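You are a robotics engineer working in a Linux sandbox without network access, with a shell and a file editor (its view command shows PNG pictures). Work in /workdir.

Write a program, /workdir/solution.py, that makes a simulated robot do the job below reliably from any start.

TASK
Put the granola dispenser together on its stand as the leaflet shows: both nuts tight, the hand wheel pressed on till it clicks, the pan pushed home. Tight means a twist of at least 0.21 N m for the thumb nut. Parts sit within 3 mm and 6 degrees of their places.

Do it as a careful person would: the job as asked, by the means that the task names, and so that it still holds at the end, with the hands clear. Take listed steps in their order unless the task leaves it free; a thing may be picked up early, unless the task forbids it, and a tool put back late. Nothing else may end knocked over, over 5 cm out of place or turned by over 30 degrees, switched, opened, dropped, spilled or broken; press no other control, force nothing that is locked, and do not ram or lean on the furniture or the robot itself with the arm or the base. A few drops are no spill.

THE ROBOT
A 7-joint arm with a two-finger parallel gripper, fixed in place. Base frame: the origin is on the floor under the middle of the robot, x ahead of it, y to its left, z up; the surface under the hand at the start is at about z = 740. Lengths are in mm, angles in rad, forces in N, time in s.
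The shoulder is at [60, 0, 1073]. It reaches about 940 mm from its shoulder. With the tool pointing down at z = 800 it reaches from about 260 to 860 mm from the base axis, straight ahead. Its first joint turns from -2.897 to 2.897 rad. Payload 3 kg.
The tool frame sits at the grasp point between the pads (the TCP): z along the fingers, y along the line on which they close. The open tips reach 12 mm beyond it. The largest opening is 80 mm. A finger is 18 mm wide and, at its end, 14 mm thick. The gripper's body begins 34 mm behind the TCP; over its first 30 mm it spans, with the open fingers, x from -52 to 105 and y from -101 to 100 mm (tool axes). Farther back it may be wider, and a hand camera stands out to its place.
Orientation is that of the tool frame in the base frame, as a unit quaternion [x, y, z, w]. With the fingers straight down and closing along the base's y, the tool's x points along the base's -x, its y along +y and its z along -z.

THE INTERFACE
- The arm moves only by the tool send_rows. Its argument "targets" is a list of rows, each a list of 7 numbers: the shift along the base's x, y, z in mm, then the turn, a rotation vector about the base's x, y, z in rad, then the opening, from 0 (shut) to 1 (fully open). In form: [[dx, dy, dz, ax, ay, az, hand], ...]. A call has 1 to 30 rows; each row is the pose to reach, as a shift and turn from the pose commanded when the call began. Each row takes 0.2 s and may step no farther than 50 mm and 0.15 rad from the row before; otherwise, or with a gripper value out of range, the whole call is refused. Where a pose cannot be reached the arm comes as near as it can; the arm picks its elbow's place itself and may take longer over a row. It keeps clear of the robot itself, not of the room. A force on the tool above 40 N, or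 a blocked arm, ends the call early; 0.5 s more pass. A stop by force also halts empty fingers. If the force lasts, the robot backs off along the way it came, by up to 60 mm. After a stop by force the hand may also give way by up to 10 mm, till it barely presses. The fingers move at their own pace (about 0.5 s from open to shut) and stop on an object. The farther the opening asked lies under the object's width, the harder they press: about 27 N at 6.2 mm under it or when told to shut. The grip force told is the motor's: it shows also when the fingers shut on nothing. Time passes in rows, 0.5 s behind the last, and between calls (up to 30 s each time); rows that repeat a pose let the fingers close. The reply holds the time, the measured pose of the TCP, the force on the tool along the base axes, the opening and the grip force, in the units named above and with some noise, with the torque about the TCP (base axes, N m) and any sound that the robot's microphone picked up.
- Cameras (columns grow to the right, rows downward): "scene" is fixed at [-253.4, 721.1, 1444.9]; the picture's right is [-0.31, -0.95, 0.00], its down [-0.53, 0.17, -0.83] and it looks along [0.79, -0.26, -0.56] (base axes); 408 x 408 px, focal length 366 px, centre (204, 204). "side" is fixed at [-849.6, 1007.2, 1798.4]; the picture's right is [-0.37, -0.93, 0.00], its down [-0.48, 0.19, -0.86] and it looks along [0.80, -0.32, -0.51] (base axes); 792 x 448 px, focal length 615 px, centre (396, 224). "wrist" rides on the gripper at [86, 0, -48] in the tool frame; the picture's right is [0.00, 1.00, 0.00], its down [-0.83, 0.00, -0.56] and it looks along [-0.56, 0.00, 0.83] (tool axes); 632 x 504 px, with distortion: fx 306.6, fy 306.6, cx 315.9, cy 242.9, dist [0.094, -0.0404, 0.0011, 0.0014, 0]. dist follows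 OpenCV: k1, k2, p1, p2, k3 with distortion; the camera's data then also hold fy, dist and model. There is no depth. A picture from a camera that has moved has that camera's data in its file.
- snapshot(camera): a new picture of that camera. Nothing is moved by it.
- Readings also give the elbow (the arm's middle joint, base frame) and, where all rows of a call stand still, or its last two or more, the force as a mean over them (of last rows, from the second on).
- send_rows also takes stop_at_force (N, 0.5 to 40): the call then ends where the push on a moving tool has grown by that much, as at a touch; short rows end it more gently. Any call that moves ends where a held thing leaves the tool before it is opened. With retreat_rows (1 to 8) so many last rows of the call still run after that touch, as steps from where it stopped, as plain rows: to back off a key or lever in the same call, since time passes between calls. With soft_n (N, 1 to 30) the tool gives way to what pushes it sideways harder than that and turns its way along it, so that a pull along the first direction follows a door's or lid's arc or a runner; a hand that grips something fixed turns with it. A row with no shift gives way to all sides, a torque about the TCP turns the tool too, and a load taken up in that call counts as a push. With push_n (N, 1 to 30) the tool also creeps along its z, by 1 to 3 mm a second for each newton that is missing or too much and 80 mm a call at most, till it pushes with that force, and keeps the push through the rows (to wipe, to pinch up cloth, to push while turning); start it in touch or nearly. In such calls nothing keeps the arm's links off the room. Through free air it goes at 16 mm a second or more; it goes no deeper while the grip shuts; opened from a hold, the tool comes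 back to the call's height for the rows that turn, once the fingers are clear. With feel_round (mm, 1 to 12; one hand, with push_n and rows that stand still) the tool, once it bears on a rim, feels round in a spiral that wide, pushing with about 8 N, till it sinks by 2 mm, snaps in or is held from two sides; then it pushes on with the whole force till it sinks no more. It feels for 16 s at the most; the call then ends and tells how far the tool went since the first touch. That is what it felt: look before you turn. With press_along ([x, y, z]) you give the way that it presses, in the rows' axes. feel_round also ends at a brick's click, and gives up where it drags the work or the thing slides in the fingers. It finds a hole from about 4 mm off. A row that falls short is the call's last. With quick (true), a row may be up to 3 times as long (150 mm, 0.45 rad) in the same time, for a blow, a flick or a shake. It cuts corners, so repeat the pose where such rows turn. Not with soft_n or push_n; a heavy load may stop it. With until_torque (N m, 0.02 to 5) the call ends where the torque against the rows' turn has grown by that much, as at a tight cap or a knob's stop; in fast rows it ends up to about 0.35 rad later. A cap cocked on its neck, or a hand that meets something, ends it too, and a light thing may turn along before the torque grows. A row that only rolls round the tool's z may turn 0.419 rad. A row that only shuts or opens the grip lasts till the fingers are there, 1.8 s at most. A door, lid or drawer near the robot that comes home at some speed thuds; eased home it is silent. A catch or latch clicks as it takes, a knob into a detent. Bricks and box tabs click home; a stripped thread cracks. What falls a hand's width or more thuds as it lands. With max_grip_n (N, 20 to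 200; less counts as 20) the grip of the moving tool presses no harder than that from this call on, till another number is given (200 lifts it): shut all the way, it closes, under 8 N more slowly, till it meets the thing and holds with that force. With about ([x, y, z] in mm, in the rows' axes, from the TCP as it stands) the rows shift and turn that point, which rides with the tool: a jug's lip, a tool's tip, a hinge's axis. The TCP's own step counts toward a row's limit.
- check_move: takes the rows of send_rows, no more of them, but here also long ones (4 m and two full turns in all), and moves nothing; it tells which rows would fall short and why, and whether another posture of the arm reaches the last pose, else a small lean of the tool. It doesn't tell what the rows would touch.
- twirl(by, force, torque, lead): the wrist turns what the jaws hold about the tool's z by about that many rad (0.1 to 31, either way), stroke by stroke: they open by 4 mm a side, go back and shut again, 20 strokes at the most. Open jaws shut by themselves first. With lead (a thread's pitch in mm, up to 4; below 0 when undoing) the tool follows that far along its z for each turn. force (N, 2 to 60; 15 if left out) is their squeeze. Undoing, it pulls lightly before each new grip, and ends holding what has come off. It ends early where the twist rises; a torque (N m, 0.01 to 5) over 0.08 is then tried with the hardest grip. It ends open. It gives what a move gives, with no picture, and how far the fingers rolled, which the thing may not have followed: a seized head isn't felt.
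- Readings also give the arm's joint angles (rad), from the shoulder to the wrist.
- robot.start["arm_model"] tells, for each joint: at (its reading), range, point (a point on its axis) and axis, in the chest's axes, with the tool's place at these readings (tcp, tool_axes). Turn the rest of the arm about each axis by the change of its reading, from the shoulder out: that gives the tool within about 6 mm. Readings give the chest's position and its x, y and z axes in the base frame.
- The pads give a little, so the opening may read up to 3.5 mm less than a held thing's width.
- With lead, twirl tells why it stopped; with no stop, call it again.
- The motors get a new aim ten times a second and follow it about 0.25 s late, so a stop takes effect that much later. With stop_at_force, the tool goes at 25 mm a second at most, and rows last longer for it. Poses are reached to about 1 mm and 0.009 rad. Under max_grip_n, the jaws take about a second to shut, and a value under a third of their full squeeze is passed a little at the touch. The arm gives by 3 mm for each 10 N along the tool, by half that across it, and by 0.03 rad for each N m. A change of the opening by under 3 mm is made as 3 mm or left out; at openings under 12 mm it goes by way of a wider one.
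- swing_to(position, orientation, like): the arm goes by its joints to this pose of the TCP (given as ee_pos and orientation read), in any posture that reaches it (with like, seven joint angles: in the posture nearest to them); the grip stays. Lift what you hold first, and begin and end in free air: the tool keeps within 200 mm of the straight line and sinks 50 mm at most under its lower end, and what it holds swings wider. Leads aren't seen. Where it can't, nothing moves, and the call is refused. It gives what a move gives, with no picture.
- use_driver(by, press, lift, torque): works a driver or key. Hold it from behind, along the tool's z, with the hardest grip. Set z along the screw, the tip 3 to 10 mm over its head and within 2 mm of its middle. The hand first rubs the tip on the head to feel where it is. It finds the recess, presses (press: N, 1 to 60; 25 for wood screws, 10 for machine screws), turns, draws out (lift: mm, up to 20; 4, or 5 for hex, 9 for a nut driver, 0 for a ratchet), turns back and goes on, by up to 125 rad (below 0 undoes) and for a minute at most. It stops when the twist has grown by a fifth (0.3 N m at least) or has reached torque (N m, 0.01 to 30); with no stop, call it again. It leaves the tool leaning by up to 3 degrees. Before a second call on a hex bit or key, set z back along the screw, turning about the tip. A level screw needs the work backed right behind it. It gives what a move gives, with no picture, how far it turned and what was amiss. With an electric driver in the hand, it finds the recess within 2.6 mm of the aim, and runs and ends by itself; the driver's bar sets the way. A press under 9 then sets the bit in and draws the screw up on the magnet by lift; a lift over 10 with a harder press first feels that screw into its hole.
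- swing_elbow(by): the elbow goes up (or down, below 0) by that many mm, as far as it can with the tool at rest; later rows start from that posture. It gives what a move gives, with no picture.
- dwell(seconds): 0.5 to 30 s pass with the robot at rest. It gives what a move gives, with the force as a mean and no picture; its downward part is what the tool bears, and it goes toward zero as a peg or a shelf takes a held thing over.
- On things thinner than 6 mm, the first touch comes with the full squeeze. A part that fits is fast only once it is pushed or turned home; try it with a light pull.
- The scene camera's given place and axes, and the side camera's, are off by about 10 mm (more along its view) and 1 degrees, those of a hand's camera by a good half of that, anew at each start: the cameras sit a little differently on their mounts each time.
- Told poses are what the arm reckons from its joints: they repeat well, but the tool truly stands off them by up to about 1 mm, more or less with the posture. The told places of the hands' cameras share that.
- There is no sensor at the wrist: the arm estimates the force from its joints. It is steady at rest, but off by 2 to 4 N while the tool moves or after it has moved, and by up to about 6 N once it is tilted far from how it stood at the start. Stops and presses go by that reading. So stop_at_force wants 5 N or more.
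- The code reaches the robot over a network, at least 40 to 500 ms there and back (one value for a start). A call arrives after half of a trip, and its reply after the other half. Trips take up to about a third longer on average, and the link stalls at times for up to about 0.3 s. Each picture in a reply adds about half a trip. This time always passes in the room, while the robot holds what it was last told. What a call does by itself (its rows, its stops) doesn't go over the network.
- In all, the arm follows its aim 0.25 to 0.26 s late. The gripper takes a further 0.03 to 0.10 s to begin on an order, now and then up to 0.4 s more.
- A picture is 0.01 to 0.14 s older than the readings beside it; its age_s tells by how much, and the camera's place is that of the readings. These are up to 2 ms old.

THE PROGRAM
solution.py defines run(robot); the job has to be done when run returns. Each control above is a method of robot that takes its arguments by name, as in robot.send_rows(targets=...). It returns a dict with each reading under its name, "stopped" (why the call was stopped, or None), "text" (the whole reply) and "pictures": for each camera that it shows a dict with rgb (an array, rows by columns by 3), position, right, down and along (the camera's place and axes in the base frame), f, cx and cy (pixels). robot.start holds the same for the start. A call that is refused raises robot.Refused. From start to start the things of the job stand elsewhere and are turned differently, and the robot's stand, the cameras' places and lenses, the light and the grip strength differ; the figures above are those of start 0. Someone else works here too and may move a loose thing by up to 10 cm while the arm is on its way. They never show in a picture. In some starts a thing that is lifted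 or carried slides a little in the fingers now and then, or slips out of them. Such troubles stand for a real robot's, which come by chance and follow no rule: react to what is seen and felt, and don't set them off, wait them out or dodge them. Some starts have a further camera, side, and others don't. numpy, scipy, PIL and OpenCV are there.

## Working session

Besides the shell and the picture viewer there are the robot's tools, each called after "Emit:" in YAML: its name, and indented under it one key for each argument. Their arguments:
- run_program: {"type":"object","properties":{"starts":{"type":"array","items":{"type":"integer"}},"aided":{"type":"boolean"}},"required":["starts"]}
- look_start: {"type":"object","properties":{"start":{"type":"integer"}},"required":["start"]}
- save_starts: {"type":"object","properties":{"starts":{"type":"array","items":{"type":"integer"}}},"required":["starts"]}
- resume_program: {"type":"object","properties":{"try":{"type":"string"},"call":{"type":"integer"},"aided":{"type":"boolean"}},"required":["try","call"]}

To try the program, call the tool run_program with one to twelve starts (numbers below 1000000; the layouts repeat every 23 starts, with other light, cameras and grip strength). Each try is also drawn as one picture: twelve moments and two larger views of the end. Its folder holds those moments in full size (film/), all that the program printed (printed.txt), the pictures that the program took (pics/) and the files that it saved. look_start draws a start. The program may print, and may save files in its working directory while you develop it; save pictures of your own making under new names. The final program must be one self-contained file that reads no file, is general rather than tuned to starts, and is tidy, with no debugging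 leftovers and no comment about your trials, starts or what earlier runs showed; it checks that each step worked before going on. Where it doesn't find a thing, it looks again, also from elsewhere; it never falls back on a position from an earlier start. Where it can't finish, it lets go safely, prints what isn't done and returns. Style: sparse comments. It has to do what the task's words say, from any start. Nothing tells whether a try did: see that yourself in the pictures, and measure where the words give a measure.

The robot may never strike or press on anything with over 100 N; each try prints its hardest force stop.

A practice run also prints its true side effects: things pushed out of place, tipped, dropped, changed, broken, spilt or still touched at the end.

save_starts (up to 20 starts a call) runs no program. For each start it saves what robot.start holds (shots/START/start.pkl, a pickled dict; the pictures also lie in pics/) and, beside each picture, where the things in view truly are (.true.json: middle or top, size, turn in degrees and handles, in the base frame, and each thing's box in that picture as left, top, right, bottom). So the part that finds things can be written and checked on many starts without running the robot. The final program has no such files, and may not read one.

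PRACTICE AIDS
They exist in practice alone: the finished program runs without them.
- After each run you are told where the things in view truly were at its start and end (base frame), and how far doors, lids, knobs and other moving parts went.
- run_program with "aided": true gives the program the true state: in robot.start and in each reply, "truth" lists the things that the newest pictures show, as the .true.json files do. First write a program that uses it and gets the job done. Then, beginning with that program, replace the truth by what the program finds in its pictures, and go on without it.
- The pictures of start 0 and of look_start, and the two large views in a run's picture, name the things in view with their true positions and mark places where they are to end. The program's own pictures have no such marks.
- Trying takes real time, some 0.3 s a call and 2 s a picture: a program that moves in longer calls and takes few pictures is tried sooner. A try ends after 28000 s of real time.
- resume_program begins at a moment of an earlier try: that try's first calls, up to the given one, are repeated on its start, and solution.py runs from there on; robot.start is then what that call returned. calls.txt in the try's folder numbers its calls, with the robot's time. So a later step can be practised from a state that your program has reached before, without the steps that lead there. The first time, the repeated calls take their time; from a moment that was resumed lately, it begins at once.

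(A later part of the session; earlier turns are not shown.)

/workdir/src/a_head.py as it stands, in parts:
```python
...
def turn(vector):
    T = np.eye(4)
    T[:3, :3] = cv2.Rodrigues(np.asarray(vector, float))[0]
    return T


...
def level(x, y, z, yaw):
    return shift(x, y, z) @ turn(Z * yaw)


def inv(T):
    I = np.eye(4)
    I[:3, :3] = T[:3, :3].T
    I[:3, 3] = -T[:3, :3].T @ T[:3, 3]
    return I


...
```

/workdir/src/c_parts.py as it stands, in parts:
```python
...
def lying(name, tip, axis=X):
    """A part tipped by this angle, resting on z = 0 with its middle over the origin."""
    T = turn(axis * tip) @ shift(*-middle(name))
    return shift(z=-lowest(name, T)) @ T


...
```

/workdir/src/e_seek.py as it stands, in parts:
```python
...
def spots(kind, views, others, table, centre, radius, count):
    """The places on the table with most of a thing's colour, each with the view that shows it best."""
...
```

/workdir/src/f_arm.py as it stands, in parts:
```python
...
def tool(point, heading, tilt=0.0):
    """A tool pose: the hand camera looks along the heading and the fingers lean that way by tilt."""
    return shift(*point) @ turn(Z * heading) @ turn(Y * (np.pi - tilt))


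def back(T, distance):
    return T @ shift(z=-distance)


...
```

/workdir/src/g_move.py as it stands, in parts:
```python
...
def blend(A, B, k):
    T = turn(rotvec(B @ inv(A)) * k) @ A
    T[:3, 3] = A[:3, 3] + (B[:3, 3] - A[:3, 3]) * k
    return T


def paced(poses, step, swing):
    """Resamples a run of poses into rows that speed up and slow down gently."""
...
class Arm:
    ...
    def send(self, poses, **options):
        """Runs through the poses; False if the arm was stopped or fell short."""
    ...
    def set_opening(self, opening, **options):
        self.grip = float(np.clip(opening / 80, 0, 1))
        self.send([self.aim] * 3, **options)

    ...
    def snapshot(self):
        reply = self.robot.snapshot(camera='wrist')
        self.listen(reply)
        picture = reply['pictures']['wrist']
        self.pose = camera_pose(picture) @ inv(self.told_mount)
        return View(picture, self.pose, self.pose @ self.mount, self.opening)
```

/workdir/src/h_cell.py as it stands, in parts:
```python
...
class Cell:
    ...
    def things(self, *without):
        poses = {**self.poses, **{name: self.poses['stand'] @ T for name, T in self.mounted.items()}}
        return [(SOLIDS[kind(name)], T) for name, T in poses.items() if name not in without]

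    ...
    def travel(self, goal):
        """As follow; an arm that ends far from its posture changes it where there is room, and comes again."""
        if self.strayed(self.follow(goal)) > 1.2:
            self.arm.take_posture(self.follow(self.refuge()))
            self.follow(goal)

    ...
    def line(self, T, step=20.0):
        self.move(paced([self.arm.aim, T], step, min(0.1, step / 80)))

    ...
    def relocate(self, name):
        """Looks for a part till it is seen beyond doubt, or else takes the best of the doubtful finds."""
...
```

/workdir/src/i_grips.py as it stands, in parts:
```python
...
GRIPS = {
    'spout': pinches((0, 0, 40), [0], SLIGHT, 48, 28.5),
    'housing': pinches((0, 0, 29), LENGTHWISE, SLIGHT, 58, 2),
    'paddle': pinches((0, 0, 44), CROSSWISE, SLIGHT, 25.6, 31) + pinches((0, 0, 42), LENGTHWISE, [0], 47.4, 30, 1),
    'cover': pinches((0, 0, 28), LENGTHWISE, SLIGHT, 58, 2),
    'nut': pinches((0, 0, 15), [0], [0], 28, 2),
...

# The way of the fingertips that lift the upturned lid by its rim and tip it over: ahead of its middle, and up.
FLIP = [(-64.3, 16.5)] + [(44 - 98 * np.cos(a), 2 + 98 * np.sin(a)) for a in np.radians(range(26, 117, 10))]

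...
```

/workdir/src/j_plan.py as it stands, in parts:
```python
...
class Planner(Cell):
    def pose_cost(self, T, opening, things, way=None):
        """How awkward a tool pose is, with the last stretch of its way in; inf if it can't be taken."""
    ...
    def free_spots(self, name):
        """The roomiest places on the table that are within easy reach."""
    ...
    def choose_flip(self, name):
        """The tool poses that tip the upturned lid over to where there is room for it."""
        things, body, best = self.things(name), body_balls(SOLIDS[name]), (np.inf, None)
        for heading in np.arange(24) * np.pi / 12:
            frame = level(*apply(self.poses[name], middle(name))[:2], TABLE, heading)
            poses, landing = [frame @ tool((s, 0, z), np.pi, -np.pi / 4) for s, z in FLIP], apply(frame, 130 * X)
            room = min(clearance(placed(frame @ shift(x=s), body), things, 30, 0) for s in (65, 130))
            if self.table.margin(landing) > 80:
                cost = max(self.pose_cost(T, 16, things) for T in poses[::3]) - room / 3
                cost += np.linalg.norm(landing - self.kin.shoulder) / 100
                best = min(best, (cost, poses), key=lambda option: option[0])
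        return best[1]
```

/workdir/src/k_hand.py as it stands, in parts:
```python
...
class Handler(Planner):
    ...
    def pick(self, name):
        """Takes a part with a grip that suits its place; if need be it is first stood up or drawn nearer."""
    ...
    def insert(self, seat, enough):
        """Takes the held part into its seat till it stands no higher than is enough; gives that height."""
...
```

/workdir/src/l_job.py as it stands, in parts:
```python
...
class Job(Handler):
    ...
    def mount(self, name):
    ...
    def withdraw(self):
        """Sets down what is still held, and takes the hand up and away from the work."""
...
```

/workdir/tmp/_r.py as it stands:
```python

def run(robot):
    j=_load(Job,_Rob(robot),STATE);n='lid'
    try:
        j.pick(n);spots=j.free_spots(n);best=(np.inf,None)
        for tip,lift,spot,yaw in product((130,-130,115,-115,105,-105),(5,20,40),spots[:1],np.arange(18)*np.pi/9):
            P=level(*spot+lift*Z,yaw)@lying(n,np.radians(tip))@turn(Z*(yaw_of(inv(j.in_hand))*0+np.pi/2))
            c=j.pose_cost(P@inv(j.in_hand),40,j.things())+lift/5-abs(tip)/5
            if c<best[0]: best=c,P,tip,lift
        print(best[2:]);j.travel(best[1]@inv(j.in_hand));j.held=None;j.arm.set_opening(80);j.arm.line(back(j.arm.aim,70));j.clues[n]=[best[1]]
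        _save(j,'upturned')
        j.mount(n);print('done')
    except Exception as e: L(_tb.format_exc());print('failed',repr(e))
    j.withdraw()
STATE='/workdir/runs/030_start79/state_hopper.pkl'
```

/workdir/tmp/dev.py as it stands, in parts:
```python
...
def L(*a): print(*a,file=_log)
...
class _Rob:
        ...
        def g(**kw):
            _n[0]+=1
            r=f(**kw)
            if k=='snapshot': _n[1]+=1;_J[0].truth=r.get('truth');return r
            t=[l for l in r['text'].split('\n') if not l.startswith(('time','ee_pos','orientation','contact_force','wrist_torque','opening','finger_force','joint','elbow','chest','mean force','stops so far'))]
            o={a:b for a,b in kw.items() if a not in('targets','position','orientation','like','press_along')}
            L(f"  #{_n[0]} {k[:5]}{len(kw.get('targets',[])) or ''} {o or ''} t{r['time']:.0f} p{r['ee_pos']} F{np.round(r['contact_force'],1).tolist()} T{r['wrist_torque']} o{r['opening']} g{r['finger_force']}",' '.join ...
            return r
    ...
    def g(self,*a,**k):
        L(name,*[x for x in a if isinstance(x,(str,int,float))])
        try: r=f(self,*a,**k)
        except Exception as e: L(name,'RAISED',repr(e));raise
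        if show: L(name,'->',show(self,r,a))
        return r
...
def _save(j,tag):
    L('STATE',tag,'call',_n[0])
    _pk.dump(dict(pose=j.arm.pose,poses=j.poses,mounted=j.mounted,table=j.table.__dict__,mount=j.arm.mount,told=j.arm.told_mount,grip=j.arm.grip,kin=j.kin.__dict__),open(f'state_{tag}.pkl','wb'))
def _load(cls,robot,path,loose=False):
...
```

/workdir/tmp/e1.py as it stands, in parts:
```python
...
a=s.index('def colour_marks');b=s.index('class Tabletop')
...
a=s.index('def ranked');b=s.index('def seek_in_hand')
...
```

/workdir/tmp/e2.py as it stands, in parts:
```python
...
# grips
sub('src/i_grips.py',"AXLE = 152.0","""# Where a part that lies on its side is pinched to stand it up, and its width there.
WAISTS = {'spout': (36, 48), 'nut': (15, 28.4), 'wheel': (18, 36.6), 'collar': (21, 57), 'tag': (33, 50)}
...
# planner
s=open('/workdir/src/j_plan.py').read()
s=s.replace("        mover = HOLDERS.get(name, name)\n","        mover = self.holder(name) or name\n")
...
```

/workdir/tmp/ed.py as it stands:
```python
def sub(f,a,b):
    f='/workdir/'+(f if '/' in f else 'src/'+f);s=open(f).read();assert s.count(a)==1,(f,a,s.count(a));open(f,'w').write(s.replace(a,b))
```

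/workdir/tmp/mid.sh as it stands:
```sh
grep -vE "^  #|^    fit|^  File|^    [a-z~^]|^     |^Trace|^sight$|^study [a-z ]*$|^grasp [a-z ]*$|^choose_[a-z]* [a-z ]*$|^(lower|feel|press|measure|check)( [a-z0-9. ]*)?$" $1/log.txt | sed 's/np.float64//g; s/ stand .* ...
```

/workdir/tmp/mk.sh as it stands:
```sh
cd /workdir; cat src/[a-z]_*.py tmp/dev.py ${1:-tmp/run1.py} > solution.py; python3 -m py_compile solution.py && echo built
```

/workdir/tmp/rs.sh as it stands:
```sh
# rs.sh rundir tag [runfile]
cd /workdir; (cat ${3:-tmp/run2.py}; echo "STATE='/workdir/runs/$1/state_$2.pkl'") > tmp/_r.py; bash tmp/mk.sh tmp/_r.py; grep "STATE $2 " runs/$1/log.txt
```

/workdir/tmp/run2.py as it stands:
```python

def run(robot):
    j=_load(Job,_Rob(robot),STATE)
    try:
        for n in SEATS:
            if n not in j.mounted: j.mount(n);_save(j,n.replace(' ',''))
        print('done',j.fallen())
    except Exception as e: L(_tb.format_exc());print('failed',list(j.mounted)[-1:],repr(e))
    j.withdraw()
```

```bash
cd /workdir; cat > tmp/run4.py <<'EOF'

def run(robot):
    j=_load(Job,_Rob(robot),STATE);n='lid'
    try:
        keep=list(GRIPS[n])
        for rep in range(3):
            GRIPS[n]=[g for g in keep if abs(np.degrees(np.arcsin(-g.pose[2,0])))>44]
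            j.pick(n);GRIPS[n]=keep;spots=j.free_spots(n);best=(np.inf,None)
            for tip,lift,spot,yaw,spin in product((150,135,120),(25,50,80),spots[:2],np.arange(12)*np.pi/6,np.arange(4)*np.pi/2):
                if lift/10-abs(tip)/3>best[0]: continue
                P=level(*spot+lift*Z,yaw)@lying(n,np.radians(tip))@turn(Z*spin)
                c=j.pose_cost(P@inv(j.in_hand),60,j.things())+lift/10-abs(tip)/3
                if c<best[0]: best=c,P,tip,lift
            print(best[2:]);j.travel(best[1]@inv(j.in_hand));j.held=None;j.arm.set_opening(80);j.arm.line(back(j.arm.aim,70));j.clues[n]=[best[1],best[1]]
            j.relocate(n);print(j.poses[n][2,2])
            if j.poses[n][2,2]<-0.8: break
        _save(j,'upturned')
        j.mount(n);print('done')
    except Exception as e: L(_tb.format_exc());print('failed',repr(e))
    j.withdraw()
EOF
bash tmp/rs.sh 030_start79 hopper tmp/run4.py
```

```text
built
STATE hopper call 359
```

Emit:
resume_program:
  try: "030_start79"
  call: 359

```text
start 79: the program ran to its end; ended at 7234 s after 2262 calls; force stops 0; side effects: none; picture: runs/032_start79/film.png
truly, at the start (base frame, mm): steel spout middle [430.0, 314.0, 760.0], turned -54.0 degrees; wheel housing middle [339.0, 548.0, 762.0], turned -30.0 degrees; housing cover middle [374.0, 675.0, 760.0], turned -48.0 degrees; paddle wheel middle [536.0, 543.0, 761.0], turned -39.0 degrees; sealing collar middle [566.0, 258.0, 751.0], turned -75.0 degrees; clear hopper middle [769.0, 290.0, 799.0], turned -43.0 degrees; hopper lid middle [917.0, 231.0, 756.0], turned -55.0 degrees; spill pan middle [475.0, 714.0, 748.0], turned 47.0 degrees; granola name tag middle [651.0, 596.0, 764.0], turned -55.0 degrees; thumb nut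 middle [773.0, 89.0, 747.0], turned -22.0 degrees; thumb nut middle [844.0, 104.0, 747.0], turned -18.0 degrees; black hand wheel middle [619.0, 151.0, 753.0], turned -11.0 degrees
truly, at the end (base frame, mm): steel spout middle [639.0, 400.0, 847.0], turned -99.0 degrees; wheel housing middle [640.0, 400.0, 877.0], turned -45.0 degrees; housing cover middle [639.0, 400.0, 919.0], turned -45.0 degrees; sealing collar middle [639.0, 401.0, 937.0], turned -75.0 degrees; clear hopper middle [639.0, 400.0, 984.0], turned -31.0 degrees; hopper lid middle [323.0, 254.0, 756.0], turned -171.0 degrees; spill pan middle [475.0, 714.0, 748.0], turned 47.0 degrees; granola name tag middle [651.0, 596.0, 764.0], turned -55.0 degrees; thumb nut middle [595.0, 445.0, 915.0], turned 150.0 degrees; thumb nut middle [685.0, 354.0, 915.0], turned 139.0 degrees; black hand wheel middle [606.0, 366.0, 892.0], turned -45.0 degrees
(120, 80)
-0.999997710416186
failed Failed('it could not be gripped')
```

```bash
cd /workdir; bash tmp/mid.sh runs/032_start79 | head -40; grep -n "STATE upturned" runs/032_start79/log.txt; awk '/STATE upturned/{f=1} f' runs/032_start79/log.txt | grep -v "fit" | head -30 | cut -c1-220
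```

```text
RESUME off by ((0.47), (0.00))
pick lid
choose_draw -> ((9.8), 't-45/a0 w21.8')
grasp -> (True, 't-45/a0 w21.8')
relocate lid
study -> ((0.81), 'tip', 180, '654.0 -35.3 771.5 / 180.0 -0.0 -0.2')
STATE upturned call 20
pick lid
relocate lid
POSTURE now [0.42, 0.01, -0.5, 2.47, 0.14, 0.59, -0.96] want [-0.08, 0.01, 0.0, 2.47, 0.13, 0.6, -0.96]
POSTURE got [0.42, 0.01, -0.5, 2.47, 0.14, 0.59, -0.96]
study -> ((0.24), 'tip', 154, '630.7 9.4 773.5 / 43.5 -163.5 -37.8')
study -> ((0.73), 'tip', 180, '636.5 -17.1 771.7 / 180.0 -0.0 -0.1')
relocate lid
POSTURE now [0.71, -0.12, -0.5, 2.62, -0.24, 0.58, 1.03] want [0.23, -0.11, -0.0, 2.61, -0.14, 0.57, 0.96]
POSTURE got [0.28, -0.11, -0.05, 2.62, -0.15, 0.57, 0.96]
study -> ((0.36), 'tip', 171, '613.9 7.2 773.9 / 105.4 -134.7 -2.6')
study -> ((0.8), 'tip', 180, '620.6 -1.5 771.4 / 180.0 -0.0 -0.2')
relocate lid
POSTURE now [0.47, -0.14, -0.52, 2.63, 0.02, 0.56, -0.9] want [-0.05, -0.12, 0.0, 2.63, 0.14, 0.57, -0.98]
POSTURE got [-0.01, -0.12, -0.03, 2.63, 0.13, 0.57, -0.98]
study -> ((0.47), 'tip', 170, '593.8 29.3 770.2 / 170.4 0.0 4.1')
study -> ((0.78), 'tip', 180, '596.5 20.5 771.5 / 180.0 -0.0 -0.2')
relocate lid
POSTURE now [0.34, -0.24, -0.42, 2.75, -0.02, 0.55, -0.88] want [-0.04, -0.22, 0.0, 2.74, 0.15, 0.56, -1.0]
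POSTURE got [-0.03, -0.22, -0.01, 2.75, 0.14, 0.55, -0.99]
study -> ((0.44), 'tip', 171, '554.3 41.3 773.0 / 175.5 -0.0 12.7')
study -> ((0.79), 'tip', 180, '565.9 35.3 771.6 / 180.0 -0.0 -0.2')
relocate lid
POSTURE now [0.39, -0.33, -0.45, 2.83, -0.12, 0.56, -0.83] want [-0.01, -0.31, 0.0, 2.83, 0.15, 0.56, -1.01]
POSTURE got [-0.01, -0.31, 0.0, 2.83, 0.15, 0.57, -1.02]
study -> ((0.55), 'tip', 177, '533.1 56.9 771.7 / 122.7 -128.4 -3.4')
POSTURE now [-0.2, -0.24, 0.51, 2.74, 0.08, 0.55, 0.81] want [0.28, -0.21, -0.0, 2.73, -0.14, 0.56, 0.97]
POSTURE got [0.27, -0.21, 0.0, 2.74, -0.13, 0.56, 0.96]
POSTURE now [0.36, -0.2, -0.44, 2.7, -0.01, 0.56, -0.88] want [-0.06, -0.19, 0.0, 2.7, 0.15, 0.56, -0.99]
POSTURE got [-0.05, -0.18, -0.0, 2.7, 0.14, 0.56, -0.99]
study -> ((0.79), 'tip', 180, '535.3 57.2 771.6 / 180.0 -0.0 -0.2')
relocate lid
POSTURE now [0.43, -0.35, -0.4, 2.84, -0.1, 0.56, -0.84] want [0.08, -0.33, 0.0, 2.85, 0.15, 0.57, -1.02]
POSTURE got [0.09, -0.33, -0.01, 2.85, 0.14, 0.57, -1.01]
31:STATE upturned call 20
STATE upturned call 20
pick lid
  #21 send_3  t831 p[579.9, -97.9, 933.8] F[1.8, 2.1, -2.2] T[-0.28, 0.19, 0.03] o15.9 g0.1 
  #22 send_18  t836 p[707.5, -127.4, 799.2] F[-1.1, -0.2, -0.6] T[-0.1, 0.05, -0.08] o15.9 g0.0 
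  #23 send_6  t838 p[692.9, -102.6, 770.2] F[-0.4, -0.6, -0.8] T[-0.03, 0.0, 0.11] o15.9 g0.1 
  #24 send_8 {'stop_at_force': 7} t840 p[686.6, -90.7, 756.3] F[-0.6, -1.2, -2.4] T[0.15, 0.02, -0.16] o15.9 g0.0 
  #25 send_30 {'stop_at_force': 10} t846 p[645.3, -19.5, 836.1] F[0.5, -0.4, -2.3] T[-0.08, 0.05, 0.05] o15.9 g0.1 
  #26 send_18 {'stop_at_force': 10} t851 p[610.0, 40.3, 830.2] F[-0.2, 0.3, -2.5] T[-0.05, 0.21, 0.06] o15.9 g0.0 
  #27 send_4  t852 p[624.3, 15.4, 859.0] F[-1.0, 0.2, -2.1] T[-0.02, 0.11, -0.12] o15.9 g0.1 
relocate lid
study lid
  #28 send_11  t856 p[529.4, 90.6, 933.4] F[1.4, 0.4, -0.9] T[-0.06, 0.08, -0.15] o15.9 g0.1 
  #30 send_14  t860 p[546.4, -32.2, 934.0] F[0.6, 0.4, -1.0] T[-0.08, 0.08, 0.13] o15.9 g0.1 
POSTURE now [0.42, 0.01, -0.5, 2.47, 0.14, 0.59, -0.96] want [-0.08, 0.01, 0.0, 2.47, 0.13, 0.6, -0.96]
  #31 swing  t862 p[546.4, -32.1, 934.0] F[0.6, 0.4, -0.9] T[-0.07, 0.09, 0.13] o15.9 g0.0 
POSTURE got [0.42, 0.01, -0.5, 2.47, 0.14, 0.59, -0.96]
study -> (np.float64(0.24), 'tip', 154, '630.7 9.4 773.5 / 43.5 -163.5 -37.8')
  #33 send_9  t867 p[527.2, 26.5, 1044.1] F[1.5, 0.7, -2.2] T[-0.11, 0.18, -0.2] o15.9 g0.0 
    seek lid 0.54 640.5 -18.2 740.1 / -0.0 -0.0 -0.0
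    seek lid 0.77 636.2 -17.2 771.9 / -180.0 0.0 0.0
study lid
  #35 send_10  t871 p[560.5, 42.7, 933.4] F[0.3, 0.3, 0.9] T[-0.13, 0.2, 0.2] o15.9 g0.0 
  #37 send_14  t874 p[564.3, -81.5, 933.9] F[0.5, 0.3, -2.0] T[-0.16, 0.06, 0.17] o15.9 g0.1 
study -> (np.float64(0.73), 'tip', 180, '636.5 -17.1 771.7 / 180.0 -0.0 -0.1')
  #39 send_3  t879 p[564.6, -81.9, 933.8] F[0.8, 0.6, -1.4] T[-0.18, 0.08, 0.05] o15.9 g0.1 
  #40 send_17  t883 p[712.0, -92.7, 798.8] F[-1.3, 1.1, -0.6] T[-0.11, -0.05, 0.16] o15.9 g0.2 
  #41 send_5  t885 p[691.6, -72.4, 770.3] F[-1.8, -0.2, -1.4] T[-0.01, 0.01, -0.02] o15.9 g0.0 
  #42 send_8 {'stop_at_force': 7} t887 p[682.2, -62.7, 756.2] F[0.3, 0.4, 0.7] T[-0.23, 0.11, 0.16] o15.9 g0.0 
  #43 send_30 {'stop_at_force': 10} t894 p[624.2, -5.2, 836.5] F[-0.8, 0.6, -2.0] T[-0.21, 0.0, -0.02] o15.9 g0.1 
  #44 send_18 {'stop_at_force': 10} t898 p[575.0, 44.4, 830.1] F[-2.2, -1.1, -1.8] T[-0.09, -0.17, -0.08] o15.9 g0.1 
```

View /workdir/runs/032_start79/film.png

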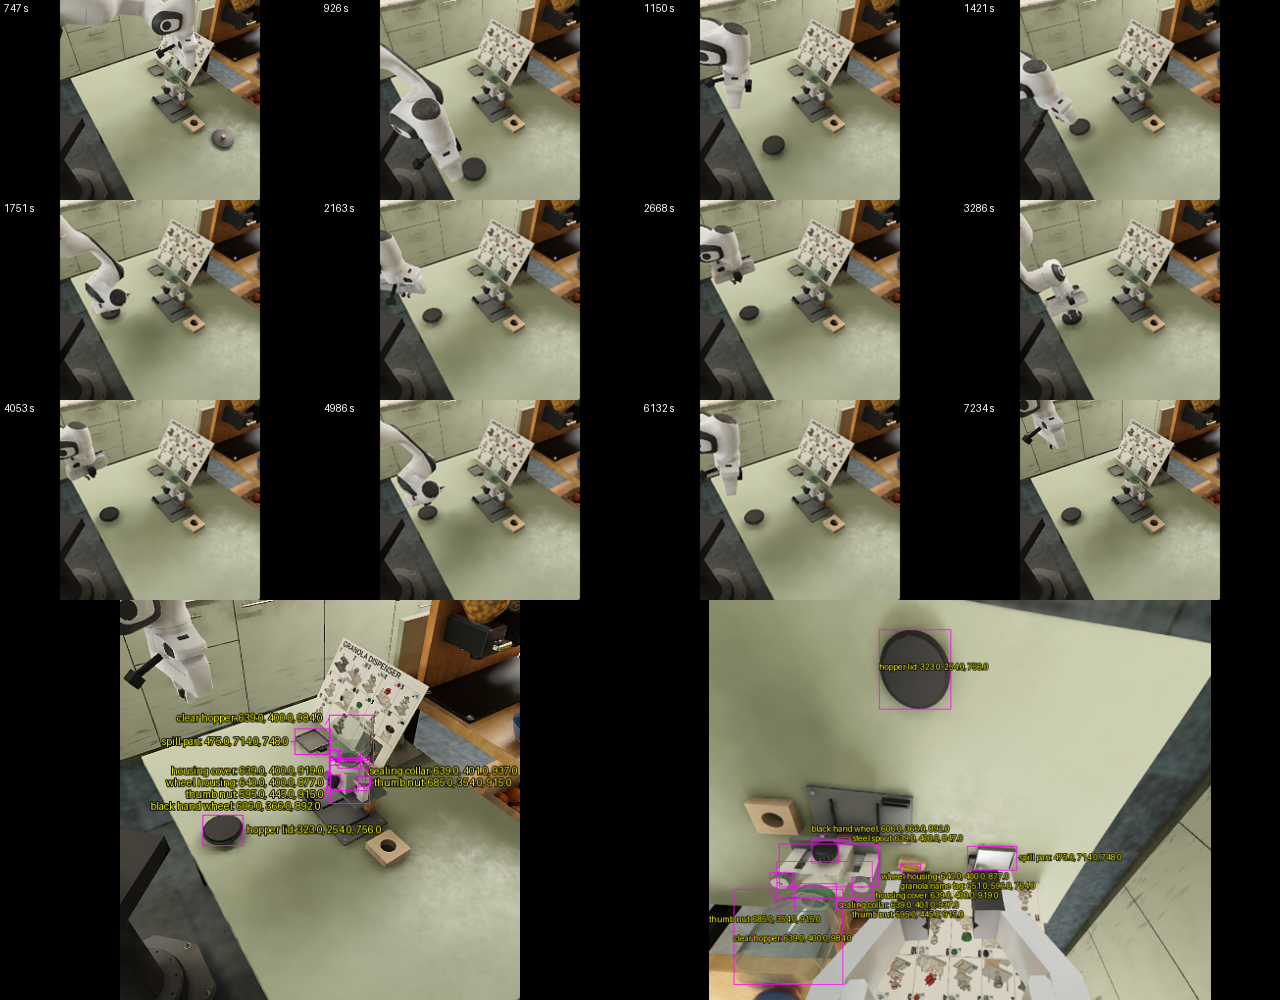

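```bash
cd /workdir; cat > tmp/run5.py <<'EOF'

def run(robot):
    j=_load(Job,_Rob(robot),STATE);n='lid'
    try:
        poses=j.choose_flip(n);a=j.arm
        a.set_opening(16);j.travel(back(poses[0],60));j.line(back(poses[0],20),8);a.line(poses[0],2.5,stop_at_force=7)
        ims=[]
        def snap():
            v=a.snapshot();ims.append(cv2.resize(v.rgb,(420,336)))
        snap();a.send(paced([a.aim,blend(poses[0],poses[1],0.5)],4,0.1));snap()
        for T in poses[1:8]:
            a.send(paced([a.aim,T],4,0.1));snap()
        cv2.imwrite('flip.png',np.vstack([np.hstack(ims[i:i+3]) for i in (0,3,6)])[...,::-1])
    except Exception as e: L(_tb.format_exc());print('failed',repr(e))
EOF
bash tmp/rs.sh 032_start79 upturned tmp/run5.py; sed -n '376,384p' runs/032_start79/calls.txt | cut -c1-150; sed -n '17,24p' runs/032_start79/calls.txt | cut -c1-150
```

```text
built
STATE upturned call 20
376 822.6 s send_rows
377 822.8 s snapshot
378 826.3 s send_rows
379 826.4 s snapshot
380 831.4 s send_rows
381 835.7 s send_rows
382 837.5 s send_rows
383 839.8 s send_rows
384 846.5 s send_rows
17 31.6 s snapshot
18 50.0 s send_rows
19 55.0 s send_rows
20 55.2 s snapshot
21 56.6 s send_rows
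22 58.4 s send_rows
23 61.4 s send_rows
24 62.8 s send_rows
```

Emit:
resume_program:
  try: "032_start79"
  call: 379

```text
start 79: the program ran to its end; ended at 853 s after 22 calls; force stops 0; side effects: none; picture: runs/033_start79/film.png
truly, at the start (base frame, mm): steel spout middle [430.0, 314.0, 760.0], turned -54.0 degrees; wheel housing middle [339.0, 548.0, 762.0], turned -30.0 degrees; housing cover middle [374.0, 675.0, 760.0], turned -48.0 degrees; paddle wheel middle [536.0, 543.0, 761.0], turned -39.0 degrees; sealing collar middle [566.0, 258.0, 751.0], turned -75.0 degrees; clear hopper middle [769.0, 290.0, 799.0], turned -43.0 degrees; hopper lid middle [917.0, 231.0, 756.0], turned -55.0 degrees; spill pan middle [475.0, 714.0, 748.0], turned 47.0 degrees; granola name tag middle [651.0, 596.0, 764.0], turned -55.0 degrees; thumb nut middle [773.0, 89.0, 747.0], turned -22.0 degrees; thumb nut middle [844.0, 104.0, 747.0], turned -18.0 degrees; black hand wheel middle [619.0, 151.0, 753.0], turned -11.0 degrees
truly, at the end (base frame, mm): wheel housing middle [640.0, 400.0, 877.0], turned -45.0 degrees; housing cover middle [639.0, 400.0, 919.0], turned -45.0 degrees; sealing collar middle [639.0, 401.0, 937.0], turned -75.0 degrees; clear hopper middle [639.0, 400.0, 984.0], turned -31.0 degrees; hopper lid middle [641.0, -19.0, 756.0], turned 144.0 degrees; spill pan middle [475.0, 714.0, 748.0], turned 47.0 degrees; granola name tag middle [651.0, 596.0, 764.0], turned -55.0 degrees; thumb nut middle [595.0, 445.0, 915.0], turned 150.0 degrees; thumb nut middle [685.0, 354.0, 915.0], turned 139.0 degrees; black hand wheel middle [606.0, 366.0, 892.0], turned -45.0 degrees; draining block middle [769.0, 290.0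, 751.0], turned -43.0 degrees
```

```bash
cd /workdir; ls runs/033_start79 | head -30; tail -5 runs/033_start79/log.txt | cut -c1-200
```

```text
calls.txt
film
film.png
flip.png
log.txt
pics
printed.txt
solution.py
  #13 send_5  t846 p[666.3, -55.5, 812.3] F[0.1, -0.7, -2.6] T[-0.12, 0.14, 0.14] o15.9 g0.1 
  #15 send_5  t847 p[659.2, -44.5, 822.9] F[-2.0, -0.3, -2.6] T[-0.03, -0.03, 0.03] o15.9 g0.0 
  #17 send_5  t849 p[652.5, -31.6, 831.8] F[-1.6, -0.8, -2.3] T[-0.01, 0.04, -0.03] o15.9 g0.1 
  #19 send_5  t851 p[643.7, -17.7, 837.6] F[1.2, 0.7, -2.3] T[-0.05, 0.17, 0.23] o15.9 g0.0 
  #21 send_5  t853 p[635.5, -2.5, 839.7] F[-1.1, -1.5, -1.8] T[0.19, -0.04, -0.08] o15.9 g0.0 
```

View /workdir/runs/033_start79/flip.png

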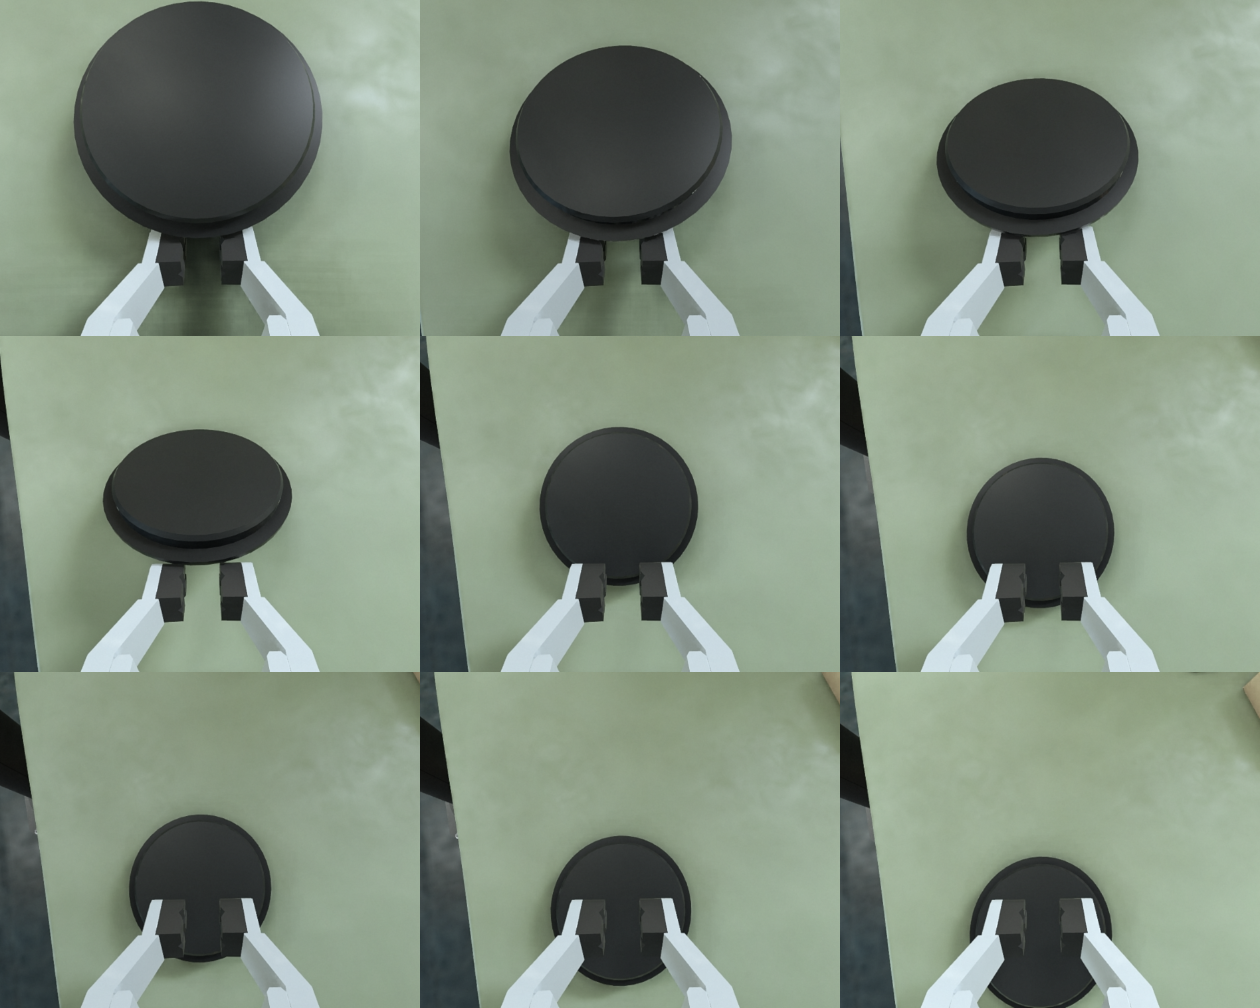

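```bash
cd /workdir; cp -r src tmp/src_bak4; cat tmp/ed.py; python3 - <<'EOF'
import sys; sys.path.insert(0,'tmp')
from ed import sub
sub('src/i_grips.py','''# The way of the fingertips that lift the upturned lid by its rim and tip it over: ahead of its middle, and up.
FLIP = [(-64.3, 16.5)] + [(44 - 98 * np.cos(a), 2 + 98 * np.sin(a)) for a in np.radians(range(26, 117, 10))]''',
'''# The way of the fingers that lift the upturned lid by its rim and tip it over: ahead of its middle, up, and tilt.
FLIP = [(-64.3, 16.5, 0.79), (-60, 26, 0.96), (-49, 35, 1.08)] + [
    (46 - 88 * np.cos(a), 2 + 88 * np.sin(a), 1.15) for a in np.radians(range(28, 119, 10))]''')
sub('src/j_plan.py','''[frame @ tool((s, 0, z), np.pi, -np.pi / 4) for s, z in FLIP]''','''[frame @ tool((s, 0, z), np.pi, -tilt) for s, z, tilt in FLIP]''')
EOF
sed -i 's/snap();a.send(paced(\[a.aim,blend(poses\[0\],poses\[1\],0.5)\],4,0.1));snap()/snap()/; s/poses\[1:8\]/poses[1:12]/; s/(0,3,6)/(0,4,8)/; s/ims\[i:i+3\]/ims[i:i+4]/; s/(420,336)/(316,252)/' tmp/run5.py; bash tmp/rs.sh 032_start79 upturned tmp/run5.py
```

```text
def sub(f,a,b):
    f='/workdir/'+(f if '/' in f else 'src/'+f);s=open(f).read();assert s.count(a)==1,(f,a,s.count(a));open(f,'w').write(s.replace(a,b))
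built
STATE upturned call 20
```

Emit:
resume_program:
  try: "032_start79"
  call: 379

```text
start 79: the program ran to its end; ended at 857 s after 28 calls; force stops 0; side effects: none; picture: runs/034_start79/film.png
truly, at the start (base frame, mm): steel spout middle [430.0, 314.0, 760.0], turned -54.0 degrees; wheel housing middle [339.0, 548.0, 762.0], turned -30.0 degrees; housing cover middle [374.0, 675.0, 760.0], turned -48.0 degrees; paddle wheel middle [536.0, 543.0, 761.0], turned -39.0 degrees; sealing collar middle [566.0, 258.0, 751.0], turned -75.0 degrees; clear hopper middle [769.0, 290.0, 799.0], turned -43.0 degrees; hopper lid middle [917.0, 231.0, 756.0], turned -55.0 degrees; spill pan middle [475.0, 714.0, 748.0], turned 47.0 degrees; granola name tag middle [651.0, 596.0, 764.0], turned -55.0 degrees; thumb nut middle [773.0, 89.0, 747.0], turned -22.0 degrees; thumb nut middle [844.0, 104.0, 747.0], turned -18.0 degrees; black hand wheel middle [619.0, 151.0, 753.0], turned -11.0 degrees
truly, at the end (base frame, mm): wheel housing middle [640.0, 400.0, 877.0], turned -45.0 degrees; housing cover middle [639.0, 400.0, 919.0], turned -45.0 degrees; sealing collar middle [639.0, 401.0, 937.0], turned -75.0 degrees; clear hopper middle [639.0, 400.0, 984.0], turned -31.0 degrees; hopper lid middle [645.0, -3.0, 759.0], turned 151.0 degrees; spill pan middle [475.0, 714.0, 748.0], turned 47.0 degrees; granola name tag middle [651.0, 596.0, 764.0], turned -55.0 degrees; thumb nut middle [595.0, 445.0, 915.0], turned 150.0 degrees; thumb nut middle [685.0, 354.0, 915.0], turned 139.0 degrees; black hand wheel middle [606.0, 366.0, 892.0], turned -45.0 degrees; draining block middle [769.0, 290.0, 751.0], turned -43.0 degrees
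```

View /workdir/runs/034_start79/flip.png

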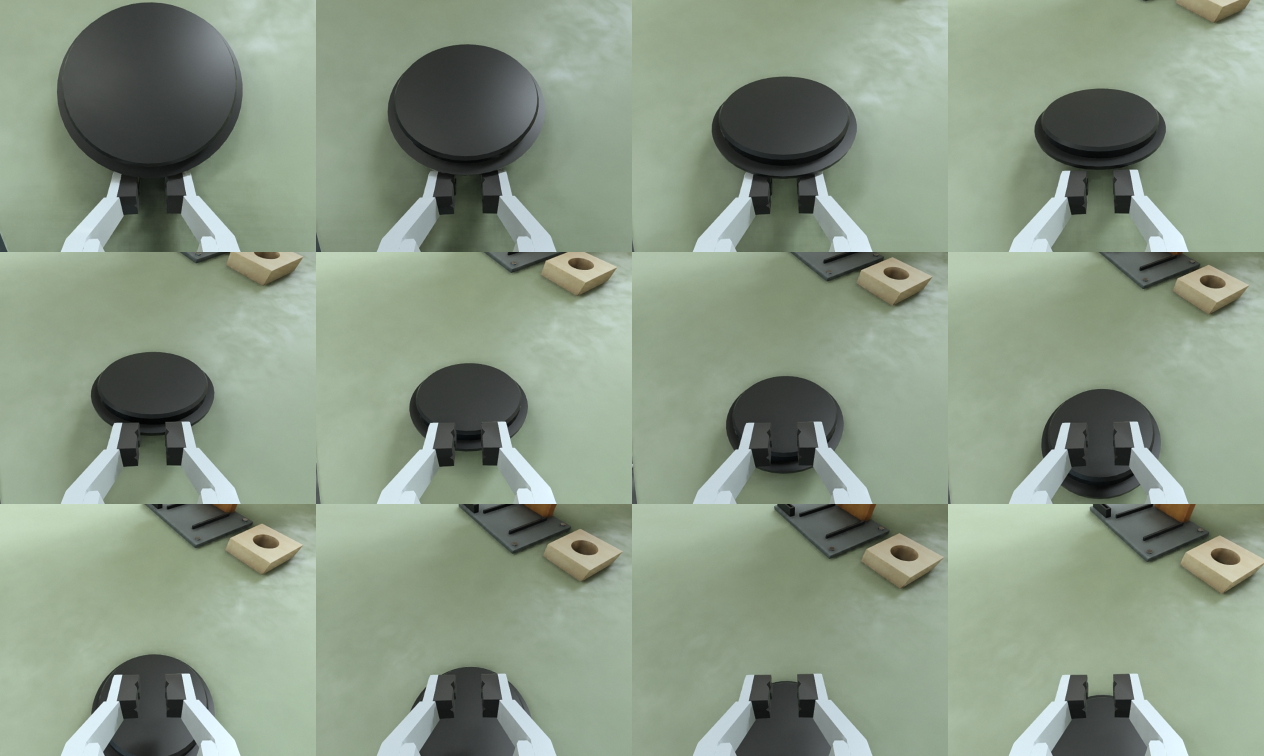

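```bash
cd /workdir; python3 - <<'EOF'
import sys; sys.path.insert(0,'tmp')
from ed import sub
sub('src/i_grips.py','''# The way of the fingers that lift the upturned lid by its rim and tip it over: ahead of its middle, up, and tilt.
FLIP = [(-64.3, 16.5, 0.79), (-60, 26, 0.96), (-49, 35, 1.08)] + [
    (46 - 88 * np.cos(a), 2 + 88 * np.sin(a), 1.15) for a in np.radians(range(28, 119, 10))]''',
'''# The fingers make an upturned lid lean, reach under it and tip it over: ahead of its middle, height, and tilt.
FLIP = [(-64.3, 16.5, 0.79), (-60, 26, 0.96), (-49, 35, 1.08), (-34, 42, 1.15), (-38, 29, 1), (-11, 29, 1)] + [
    (68 - 89 * np.cos(a), 89 * np.sin(a) - 3, 1.15) for a in np.radians(range(29, 120, 10))]''')
EOF
sed -i 's/for T in poses\[1:12\]:/for T in poses[1:]:/; s/(0,4,8)/(0,4,8,12)/' tmp/run5.py; bash tmp/rs.sh 032_start79 upturned tmp/run5.py
```

```text
built
STATE upturned call 20
```

Emit:
resume_program:
  try: "032_start79"
  call: 379

```text
start 79: the program ran to its end; ended at 864 s after 36 calls; force stops 0; side effects: none; picture: runs/035_start79/film.png
truly, at the start (base frame, mm): steel spout middle [430.0, 314.0, 760.0], turned -54.0 degrees; wheel housing middle [339.0, 548.0, 762.0], turned -30.0 degrees; housing cover middle [374.0, 675.0, 760.0], turned -48.0 degrees; paddle wheel middle [536.0, 543.0, 761.0], turned -39.0 degrees; sealing collar middle [566.0, 258.0, 751.0], turned -75.0 degrees; clear hopper middle [769.0, 290.0, 799.0], turned -43.0 degrees; hopper lid middle [917.0, 231.0, 756.0], turned -55.0 degrees; spill pan middle [475.0, 714.0, 748.0], turned 47.0 degrees; granola name tag middle [651.0, 596.0, 764.0], turned -55.0 degrees; thumb nut middle [773.0, 89.0, 747.0], turned -22.0 degrees;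 thumb nut middle [844.0, 104.0, 747.0], turned -18.0 degrees; black hand wheel middle [619.0, 151.0, 753.0], turned -11.0 degrees
truly, at the end (base frame, mm): wheel housing middle [640.0, 400.0, 877.0], turned -45.0 degrees; housing cover middle [639.0, 400.0, 919.0], turned -45.0 degrees; sealing collar middle [639.0, 401.0, 937.0], turned -75.0 degrees; clear hopper middle [639.0, 400.0, 984.0], turned -31.0 degrees; hopper lid middle [641.0, 15.0, 756.0], turned 151.0 degrees; spill pan middle [475.0, 714.0, 748.0], turned 47.0 degrees; granola name tag middle [651.0, 596.0, 764.0], turned -55.0 degrees; thumb nut middle [595.0, 445.0, 915.0], turned 150.0 degrees; thumb nut middle [685.0, 354.0, 915.0], turned 139.0 degrees; black hand wheel middle [606.0, 366.0, 892.0], turned -45.0 degrees; draining block middle [769.0, 290.0, 751.0], turned -43.0 degrees
```

View /workdir/runs/035_start79/flip.png

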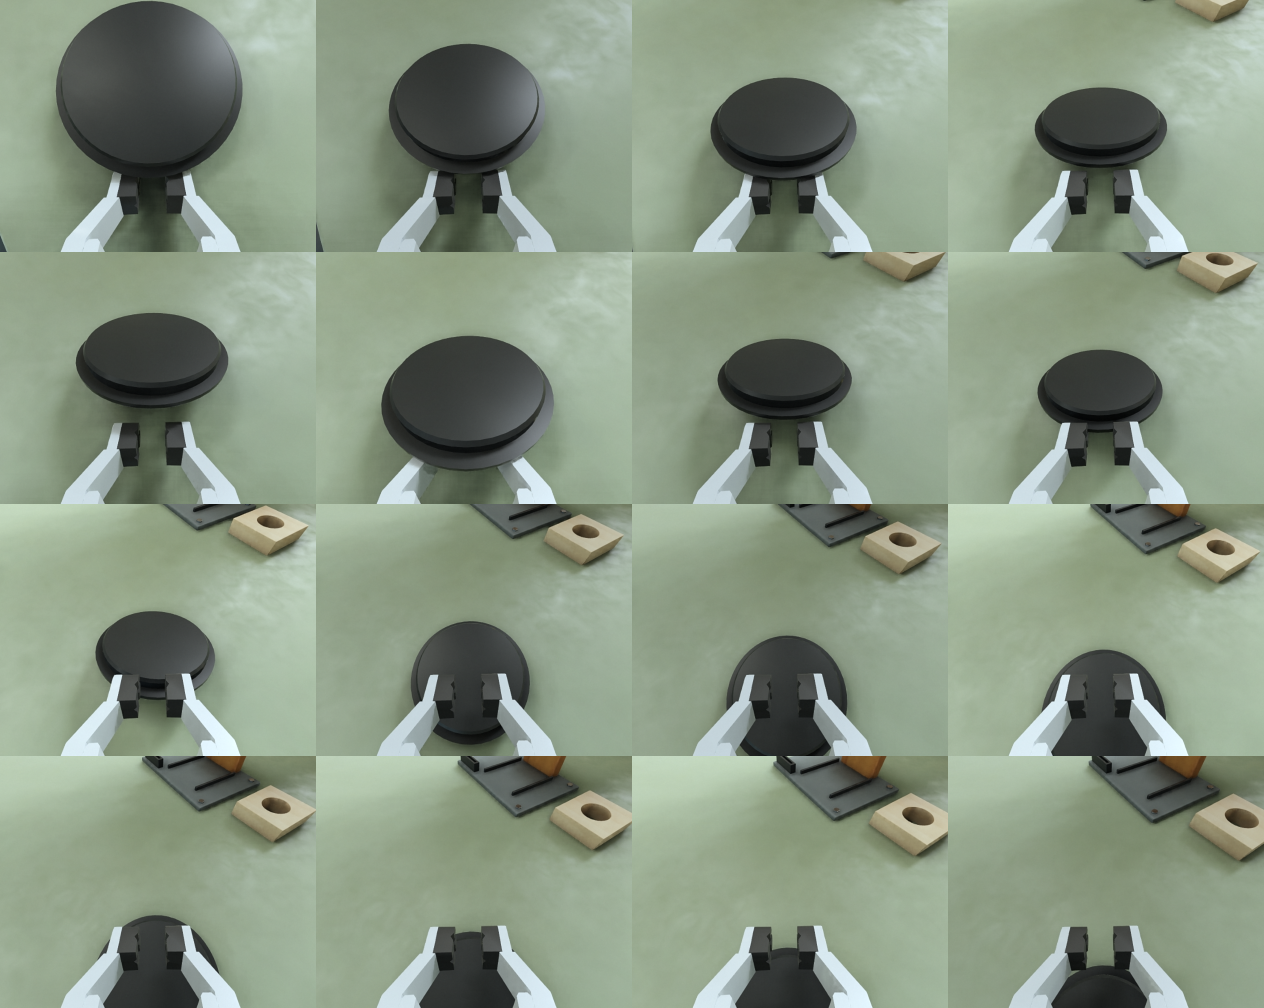

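```bash
cd /workdir; cat tmp/drops.py | head -30; python3 tmp/drops.py runs/02[5-8]_* runs/030_* 2>&1 | cut -c1-200 | tail -60
```

```text
import sys,re
for d in sys.argv[1:]:
    print('==',d);cur=None
    def flush():
        if cur:
            out=[]
            for c in cur:
                if out and out[-1][0]==c: out[-1][1]+=1
                else: out.append([c,1])
            print(' '.join(c+(f'x{n}' if n>1 else '') for c,n in out)[:230])
    for l in open(d+'/log.txt'):
        l=l.replace('np.float64','').strip()
        if l.startswith('TESTDROP') or 'left the tool' in l:
            if l.startswith('TEST'): flush();p=l.split(' / ')[0].split();cur=[' '.join(p[1:-3])+'@'+','.join(str(round(float(v))) for v in p[-3:])+':']
            elif cur is not None: cur.append('SLIP')
        elif cur is None: continue
        elif l.startswith('study ->'):
            m=re.search(r"\(\(?([-\d.]+)\)?, 'tip', (\d+), '([-\d.]+) ([-\d.]+) ([-\d.]+)",l);q=float(m[1])
            cur.append(f'[{q:.2f} t{m[2]} {float(m[3]):.0f},{float(m[4]):.0f},{float(m[5]):.0f}]' if q>.55 else 'x')
        elif l.startswith('choose_righting ->'): cur.append('R' if 'inf' not in l else 'Rinf')
        elif l.startswith('choose_draw ->'): cur.append('D' if 'inf' not in l else 'Dinf')
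        elif l.startswith('grasp -> (False'): cur.append('miss')
        elif l.startswith('check -> False'): cur.append('CHK')
        elif l.startswith('NOTE recover Failed'): cur.append('!'+l.split("'")[1].replace(' ','_')[:14])
        elif l.startswith('STATE'): cur.insert(0,'ok');flush();cur=None
        elif l.startswith('FAILEDPART'): cur.insert(0,'FAIL');flush();cur=None
    flush()
ok paddle@427,340,977: [0.88 t0 380,432,740]
ok cover@598,443,984: [0.83 t0 344,428,740] SLIP [0.84 t0 344,415,740]
ok left nut@555,72,972: [0.80 t0 556,72,740]
ok right nut@786,127,971: [0.80 t90 828,-7,754] R [0.86 t90 375,496,754] R [0.82 t0 635,-51,740]
ok lid@809,298,1114: [0.86 t0 873,223,740]
ok pan@399,367,963: [0.85 t0 368,431,739]
ok tag@446,545,841: x [0.78 t90 473,536,742] R [0.85 t90 658,-59,741] R SLIP [0.77 t90 564,193,742] R SLIP [0.90 t90 582,158,741] R [0.83 t90 657,-59,741] R SLIP [0.78 t90 641,-39,742] R SLIP [0.79 t9
== runs/027_start66
ok spout@527,322,948: [0.76 t78 505,318,758]
ok housing@480,481,992: x [0.83 t90 342,259,768] R [0.91 t0 156,573,740]
ok paddle@206,478,976: [0.91 t0 277,500,740]
ok cover@414,633,984: [0.90 t0 374,570,740]
ok left nut@555,72,971: [0.59 t36 889,135,745] Rinf !no_grip_within [0.60 t9 736,47,739] !a_move_was_ref
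ok right nut@612,138,981: [0.87 t0 610,139,740]
FAIL wheel@521,294,909: xx4 [0.61 t90 722,402,758] Rinf !no_grip_within xx4 [0.63 t52 529,402,749] Rinf !no_grip_within xx5 [0.62 t56 807,700,737] Rinf !no_grip_within [0.64 t98 744,669,750] Rinf !no_
ok collar@660,206,883: [0.94 t0 664,196,740]
FAIL hopper@775,252,1065: x [0.80 t90 870,332,792] Rinf !no_grip_within [0.74 t90 869,332,792] Rinf !no_grip_within [0.75 t90 870,332,792] Rinf !no_grip_within [0.76 t90 870,332,792] Rinf !no_grip_wit
ok pan@453,310,918: [0.82 t12 633,738,729] Dinf Rinf !no_grip_within [0.90 t0 460,380,740]
FAIL tag@451,391,913: x [0.87 t90 481,387,742] Rinf !no_grip_within [0.88 t90 480,387,741] Rinf !no_grip_within [0.88 t90 481,387,741] Rinf !no_grip_within [0.88 t90 480,387,741] Rinf !no_grip_within 
== runs/027_start67
ok spout@470,344,849: [0.84 t0 474,346,740]
ok housing@634,407,985: x CHK xx4 [0.91 t13 676,428,861]
ok paddle@516,550,980: [0.81 t0 502,596,740]
ok left nut@543,130,971: [0.92 t0 811,95,740]
ok right nut@569,150,977: [0.85 t0 537,154,740]
ok wheel@655,114,825: [0.90 t0 658,114,740]
ok collar@578,181,855: [0.96 t0 585,171,740]
FAIL hopper@786,251,982: [0.86 t90 714,198,792] SLIP [0.87 t180 792,145,852] R miss [0.89 t180 866,167,852] R miss xx16 !it_was_not_fou xx14 !it_was_not_fou xx13 !it_was_not_fou xx14 !it_was_not_fou x
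ok pan@479,272,918: [0.81 t172 628,764,766] Rinf !no_grip_within [0.89 t180 506,333,754] Rinf !no_grip_within [0.91 t180 506,333,754] Rinf !no_grip_within [0.91 t180 506,333,754] Rinf !no_grip_within 
FAIL tag@500,570,902: x [0.82 t180 584,552,780] Rinf !no_grip_within x [0.59 t175 585,550,786] Rinf !no_grip_within x [0.63 t3 586,551,746] miss x [0.59 t0 586,551,740] miss x [0.59 t180 586,551,780] 
== runs/027_start68
ok spout@441,324,928: [0.77 t180 439,442,780] R [0.83 t78 667,-72,758]
ok paddle@607,444,1020: [0.90 t0 537,548,740]
ok cover@434,563,984: [0.96 t0 443,554,740]
ok left nut@532,163,971: [0.58 t93 848,153,777] R miss [0.61 t36 659,310,745] Rinf !no_grip_within [0.89 t0 532,162,740]
ok right nut@730,96,971: [0.86 t0 729,89,740]
ok wheel@510,180,911: [0.89 t180 528,349,766] R [0.87 t84 375,507,756] R [0.84 t2 378,494,740]
FAIL lid@666,387,1107: x CHK [0.86 t180 816,420,772] Rinf !no_grip_within [0.82 t180 816,420,772] Rinf !no_grip_within [0.82 t180 816,420,772] Rinf !no_grip_within [0.82 t180 816,420,772] Rinf !no_gri
ok pan@382,384,916: [0.76 t1 365,431,738]
ok tag@474,547,887: [0.63 t106 520,582,744] Rinf !no_grip_within x [0.82 t0 500,551,740]
== runs/028_start54
== runs/028_start56
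== runs/028_start58
== runs/028_start69
== runs/028_start70
== runs/028_start71
== runs/028_start72
== runs/028_start73
== runs/028_start74
== runs/028_start75
== runs/030_start69
== runs/030_start72
== runs/030_start77
== runs/030_start78
== runs/030_start79
== runs/030_start80
== runs/030_start81
== runs/030_start82
== runs/030_start83
== runs/030_start84
```

```bash
cd /workdir; for d in runs/02[568]_* runs/030_*; do awk -v d=$(basename $d) '/^pick /{p=$2 $3} /left the tool/{match($0,/p\[[^]]*\]/); s=s " " p "@" substr($0,RSTART+1,RLENGTH-1)} /^STATE/{last=$2} END{print d, last, s}' $d/log.txt | sed -E 's/\.[0-9]//g; s/, /,/g'; done
```

```text
025_start46 tag  leftnut@[767,71,769] collar@[629,232,780]
025_start48 tag 
025_start49 tag 
025_start50 tag  pan@[442,537,875]
025_start51 tag 
025_start53 survey 
026_start52 tag 
026_start54 pan 
026_start55 tag 
026_start56 paddle  spout@[526,320,947] cover@[588,480,983]
026_start57 tag  lid@[877,188,1031]
026_start58 paddle  cover@[582,484,984]
026_start59 tag  lid@[894,161,890] pan@[450,312,915]
026_start60 tag  spout@[417,352,924]
026_start61 tag 
026_start62 tag 
026_start63 tag 
026_start76 tag 
028_start54 tag 
028_start56 tag  pan@[430,337,914] tag@[550,97,919]
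028_start58 tag  rightnut@[739,59,905] rightnut@[751,98,769]
028_start69 rightnut  housing@[290,567,838]
028_start70 tag  spout@[573,353,965] spout@[520,317,945] rightnut@[784,6,804] rightnut@[335,508,805] wheel@[672,99,815] pan@[489,256,918] tag@[605,582,840]
028_start71 tag 
028_start72 rightnut  leftnut@[629,66,941] wheel@[633,55,816] wheel@[489,40,860]
028_start73 tag 
028_start74 tag 
028_start75 tag  cover@[747,298,985] cover@[755,128,985]
030_start69 tag  lid@[839,242,1110]
030_start72 tag  tag@[522,430,832]
030_start77 tag  spout@[446,386,830] collar@[634,287,1003]
030_start78 wheel  collar@[617,333,1004]
030_start79 tag 
030_start80 tag 
030_start81 tag 
030_start82 tag 
030_start83 tag  pan@[444,321,915]
030_start84 tag 
```

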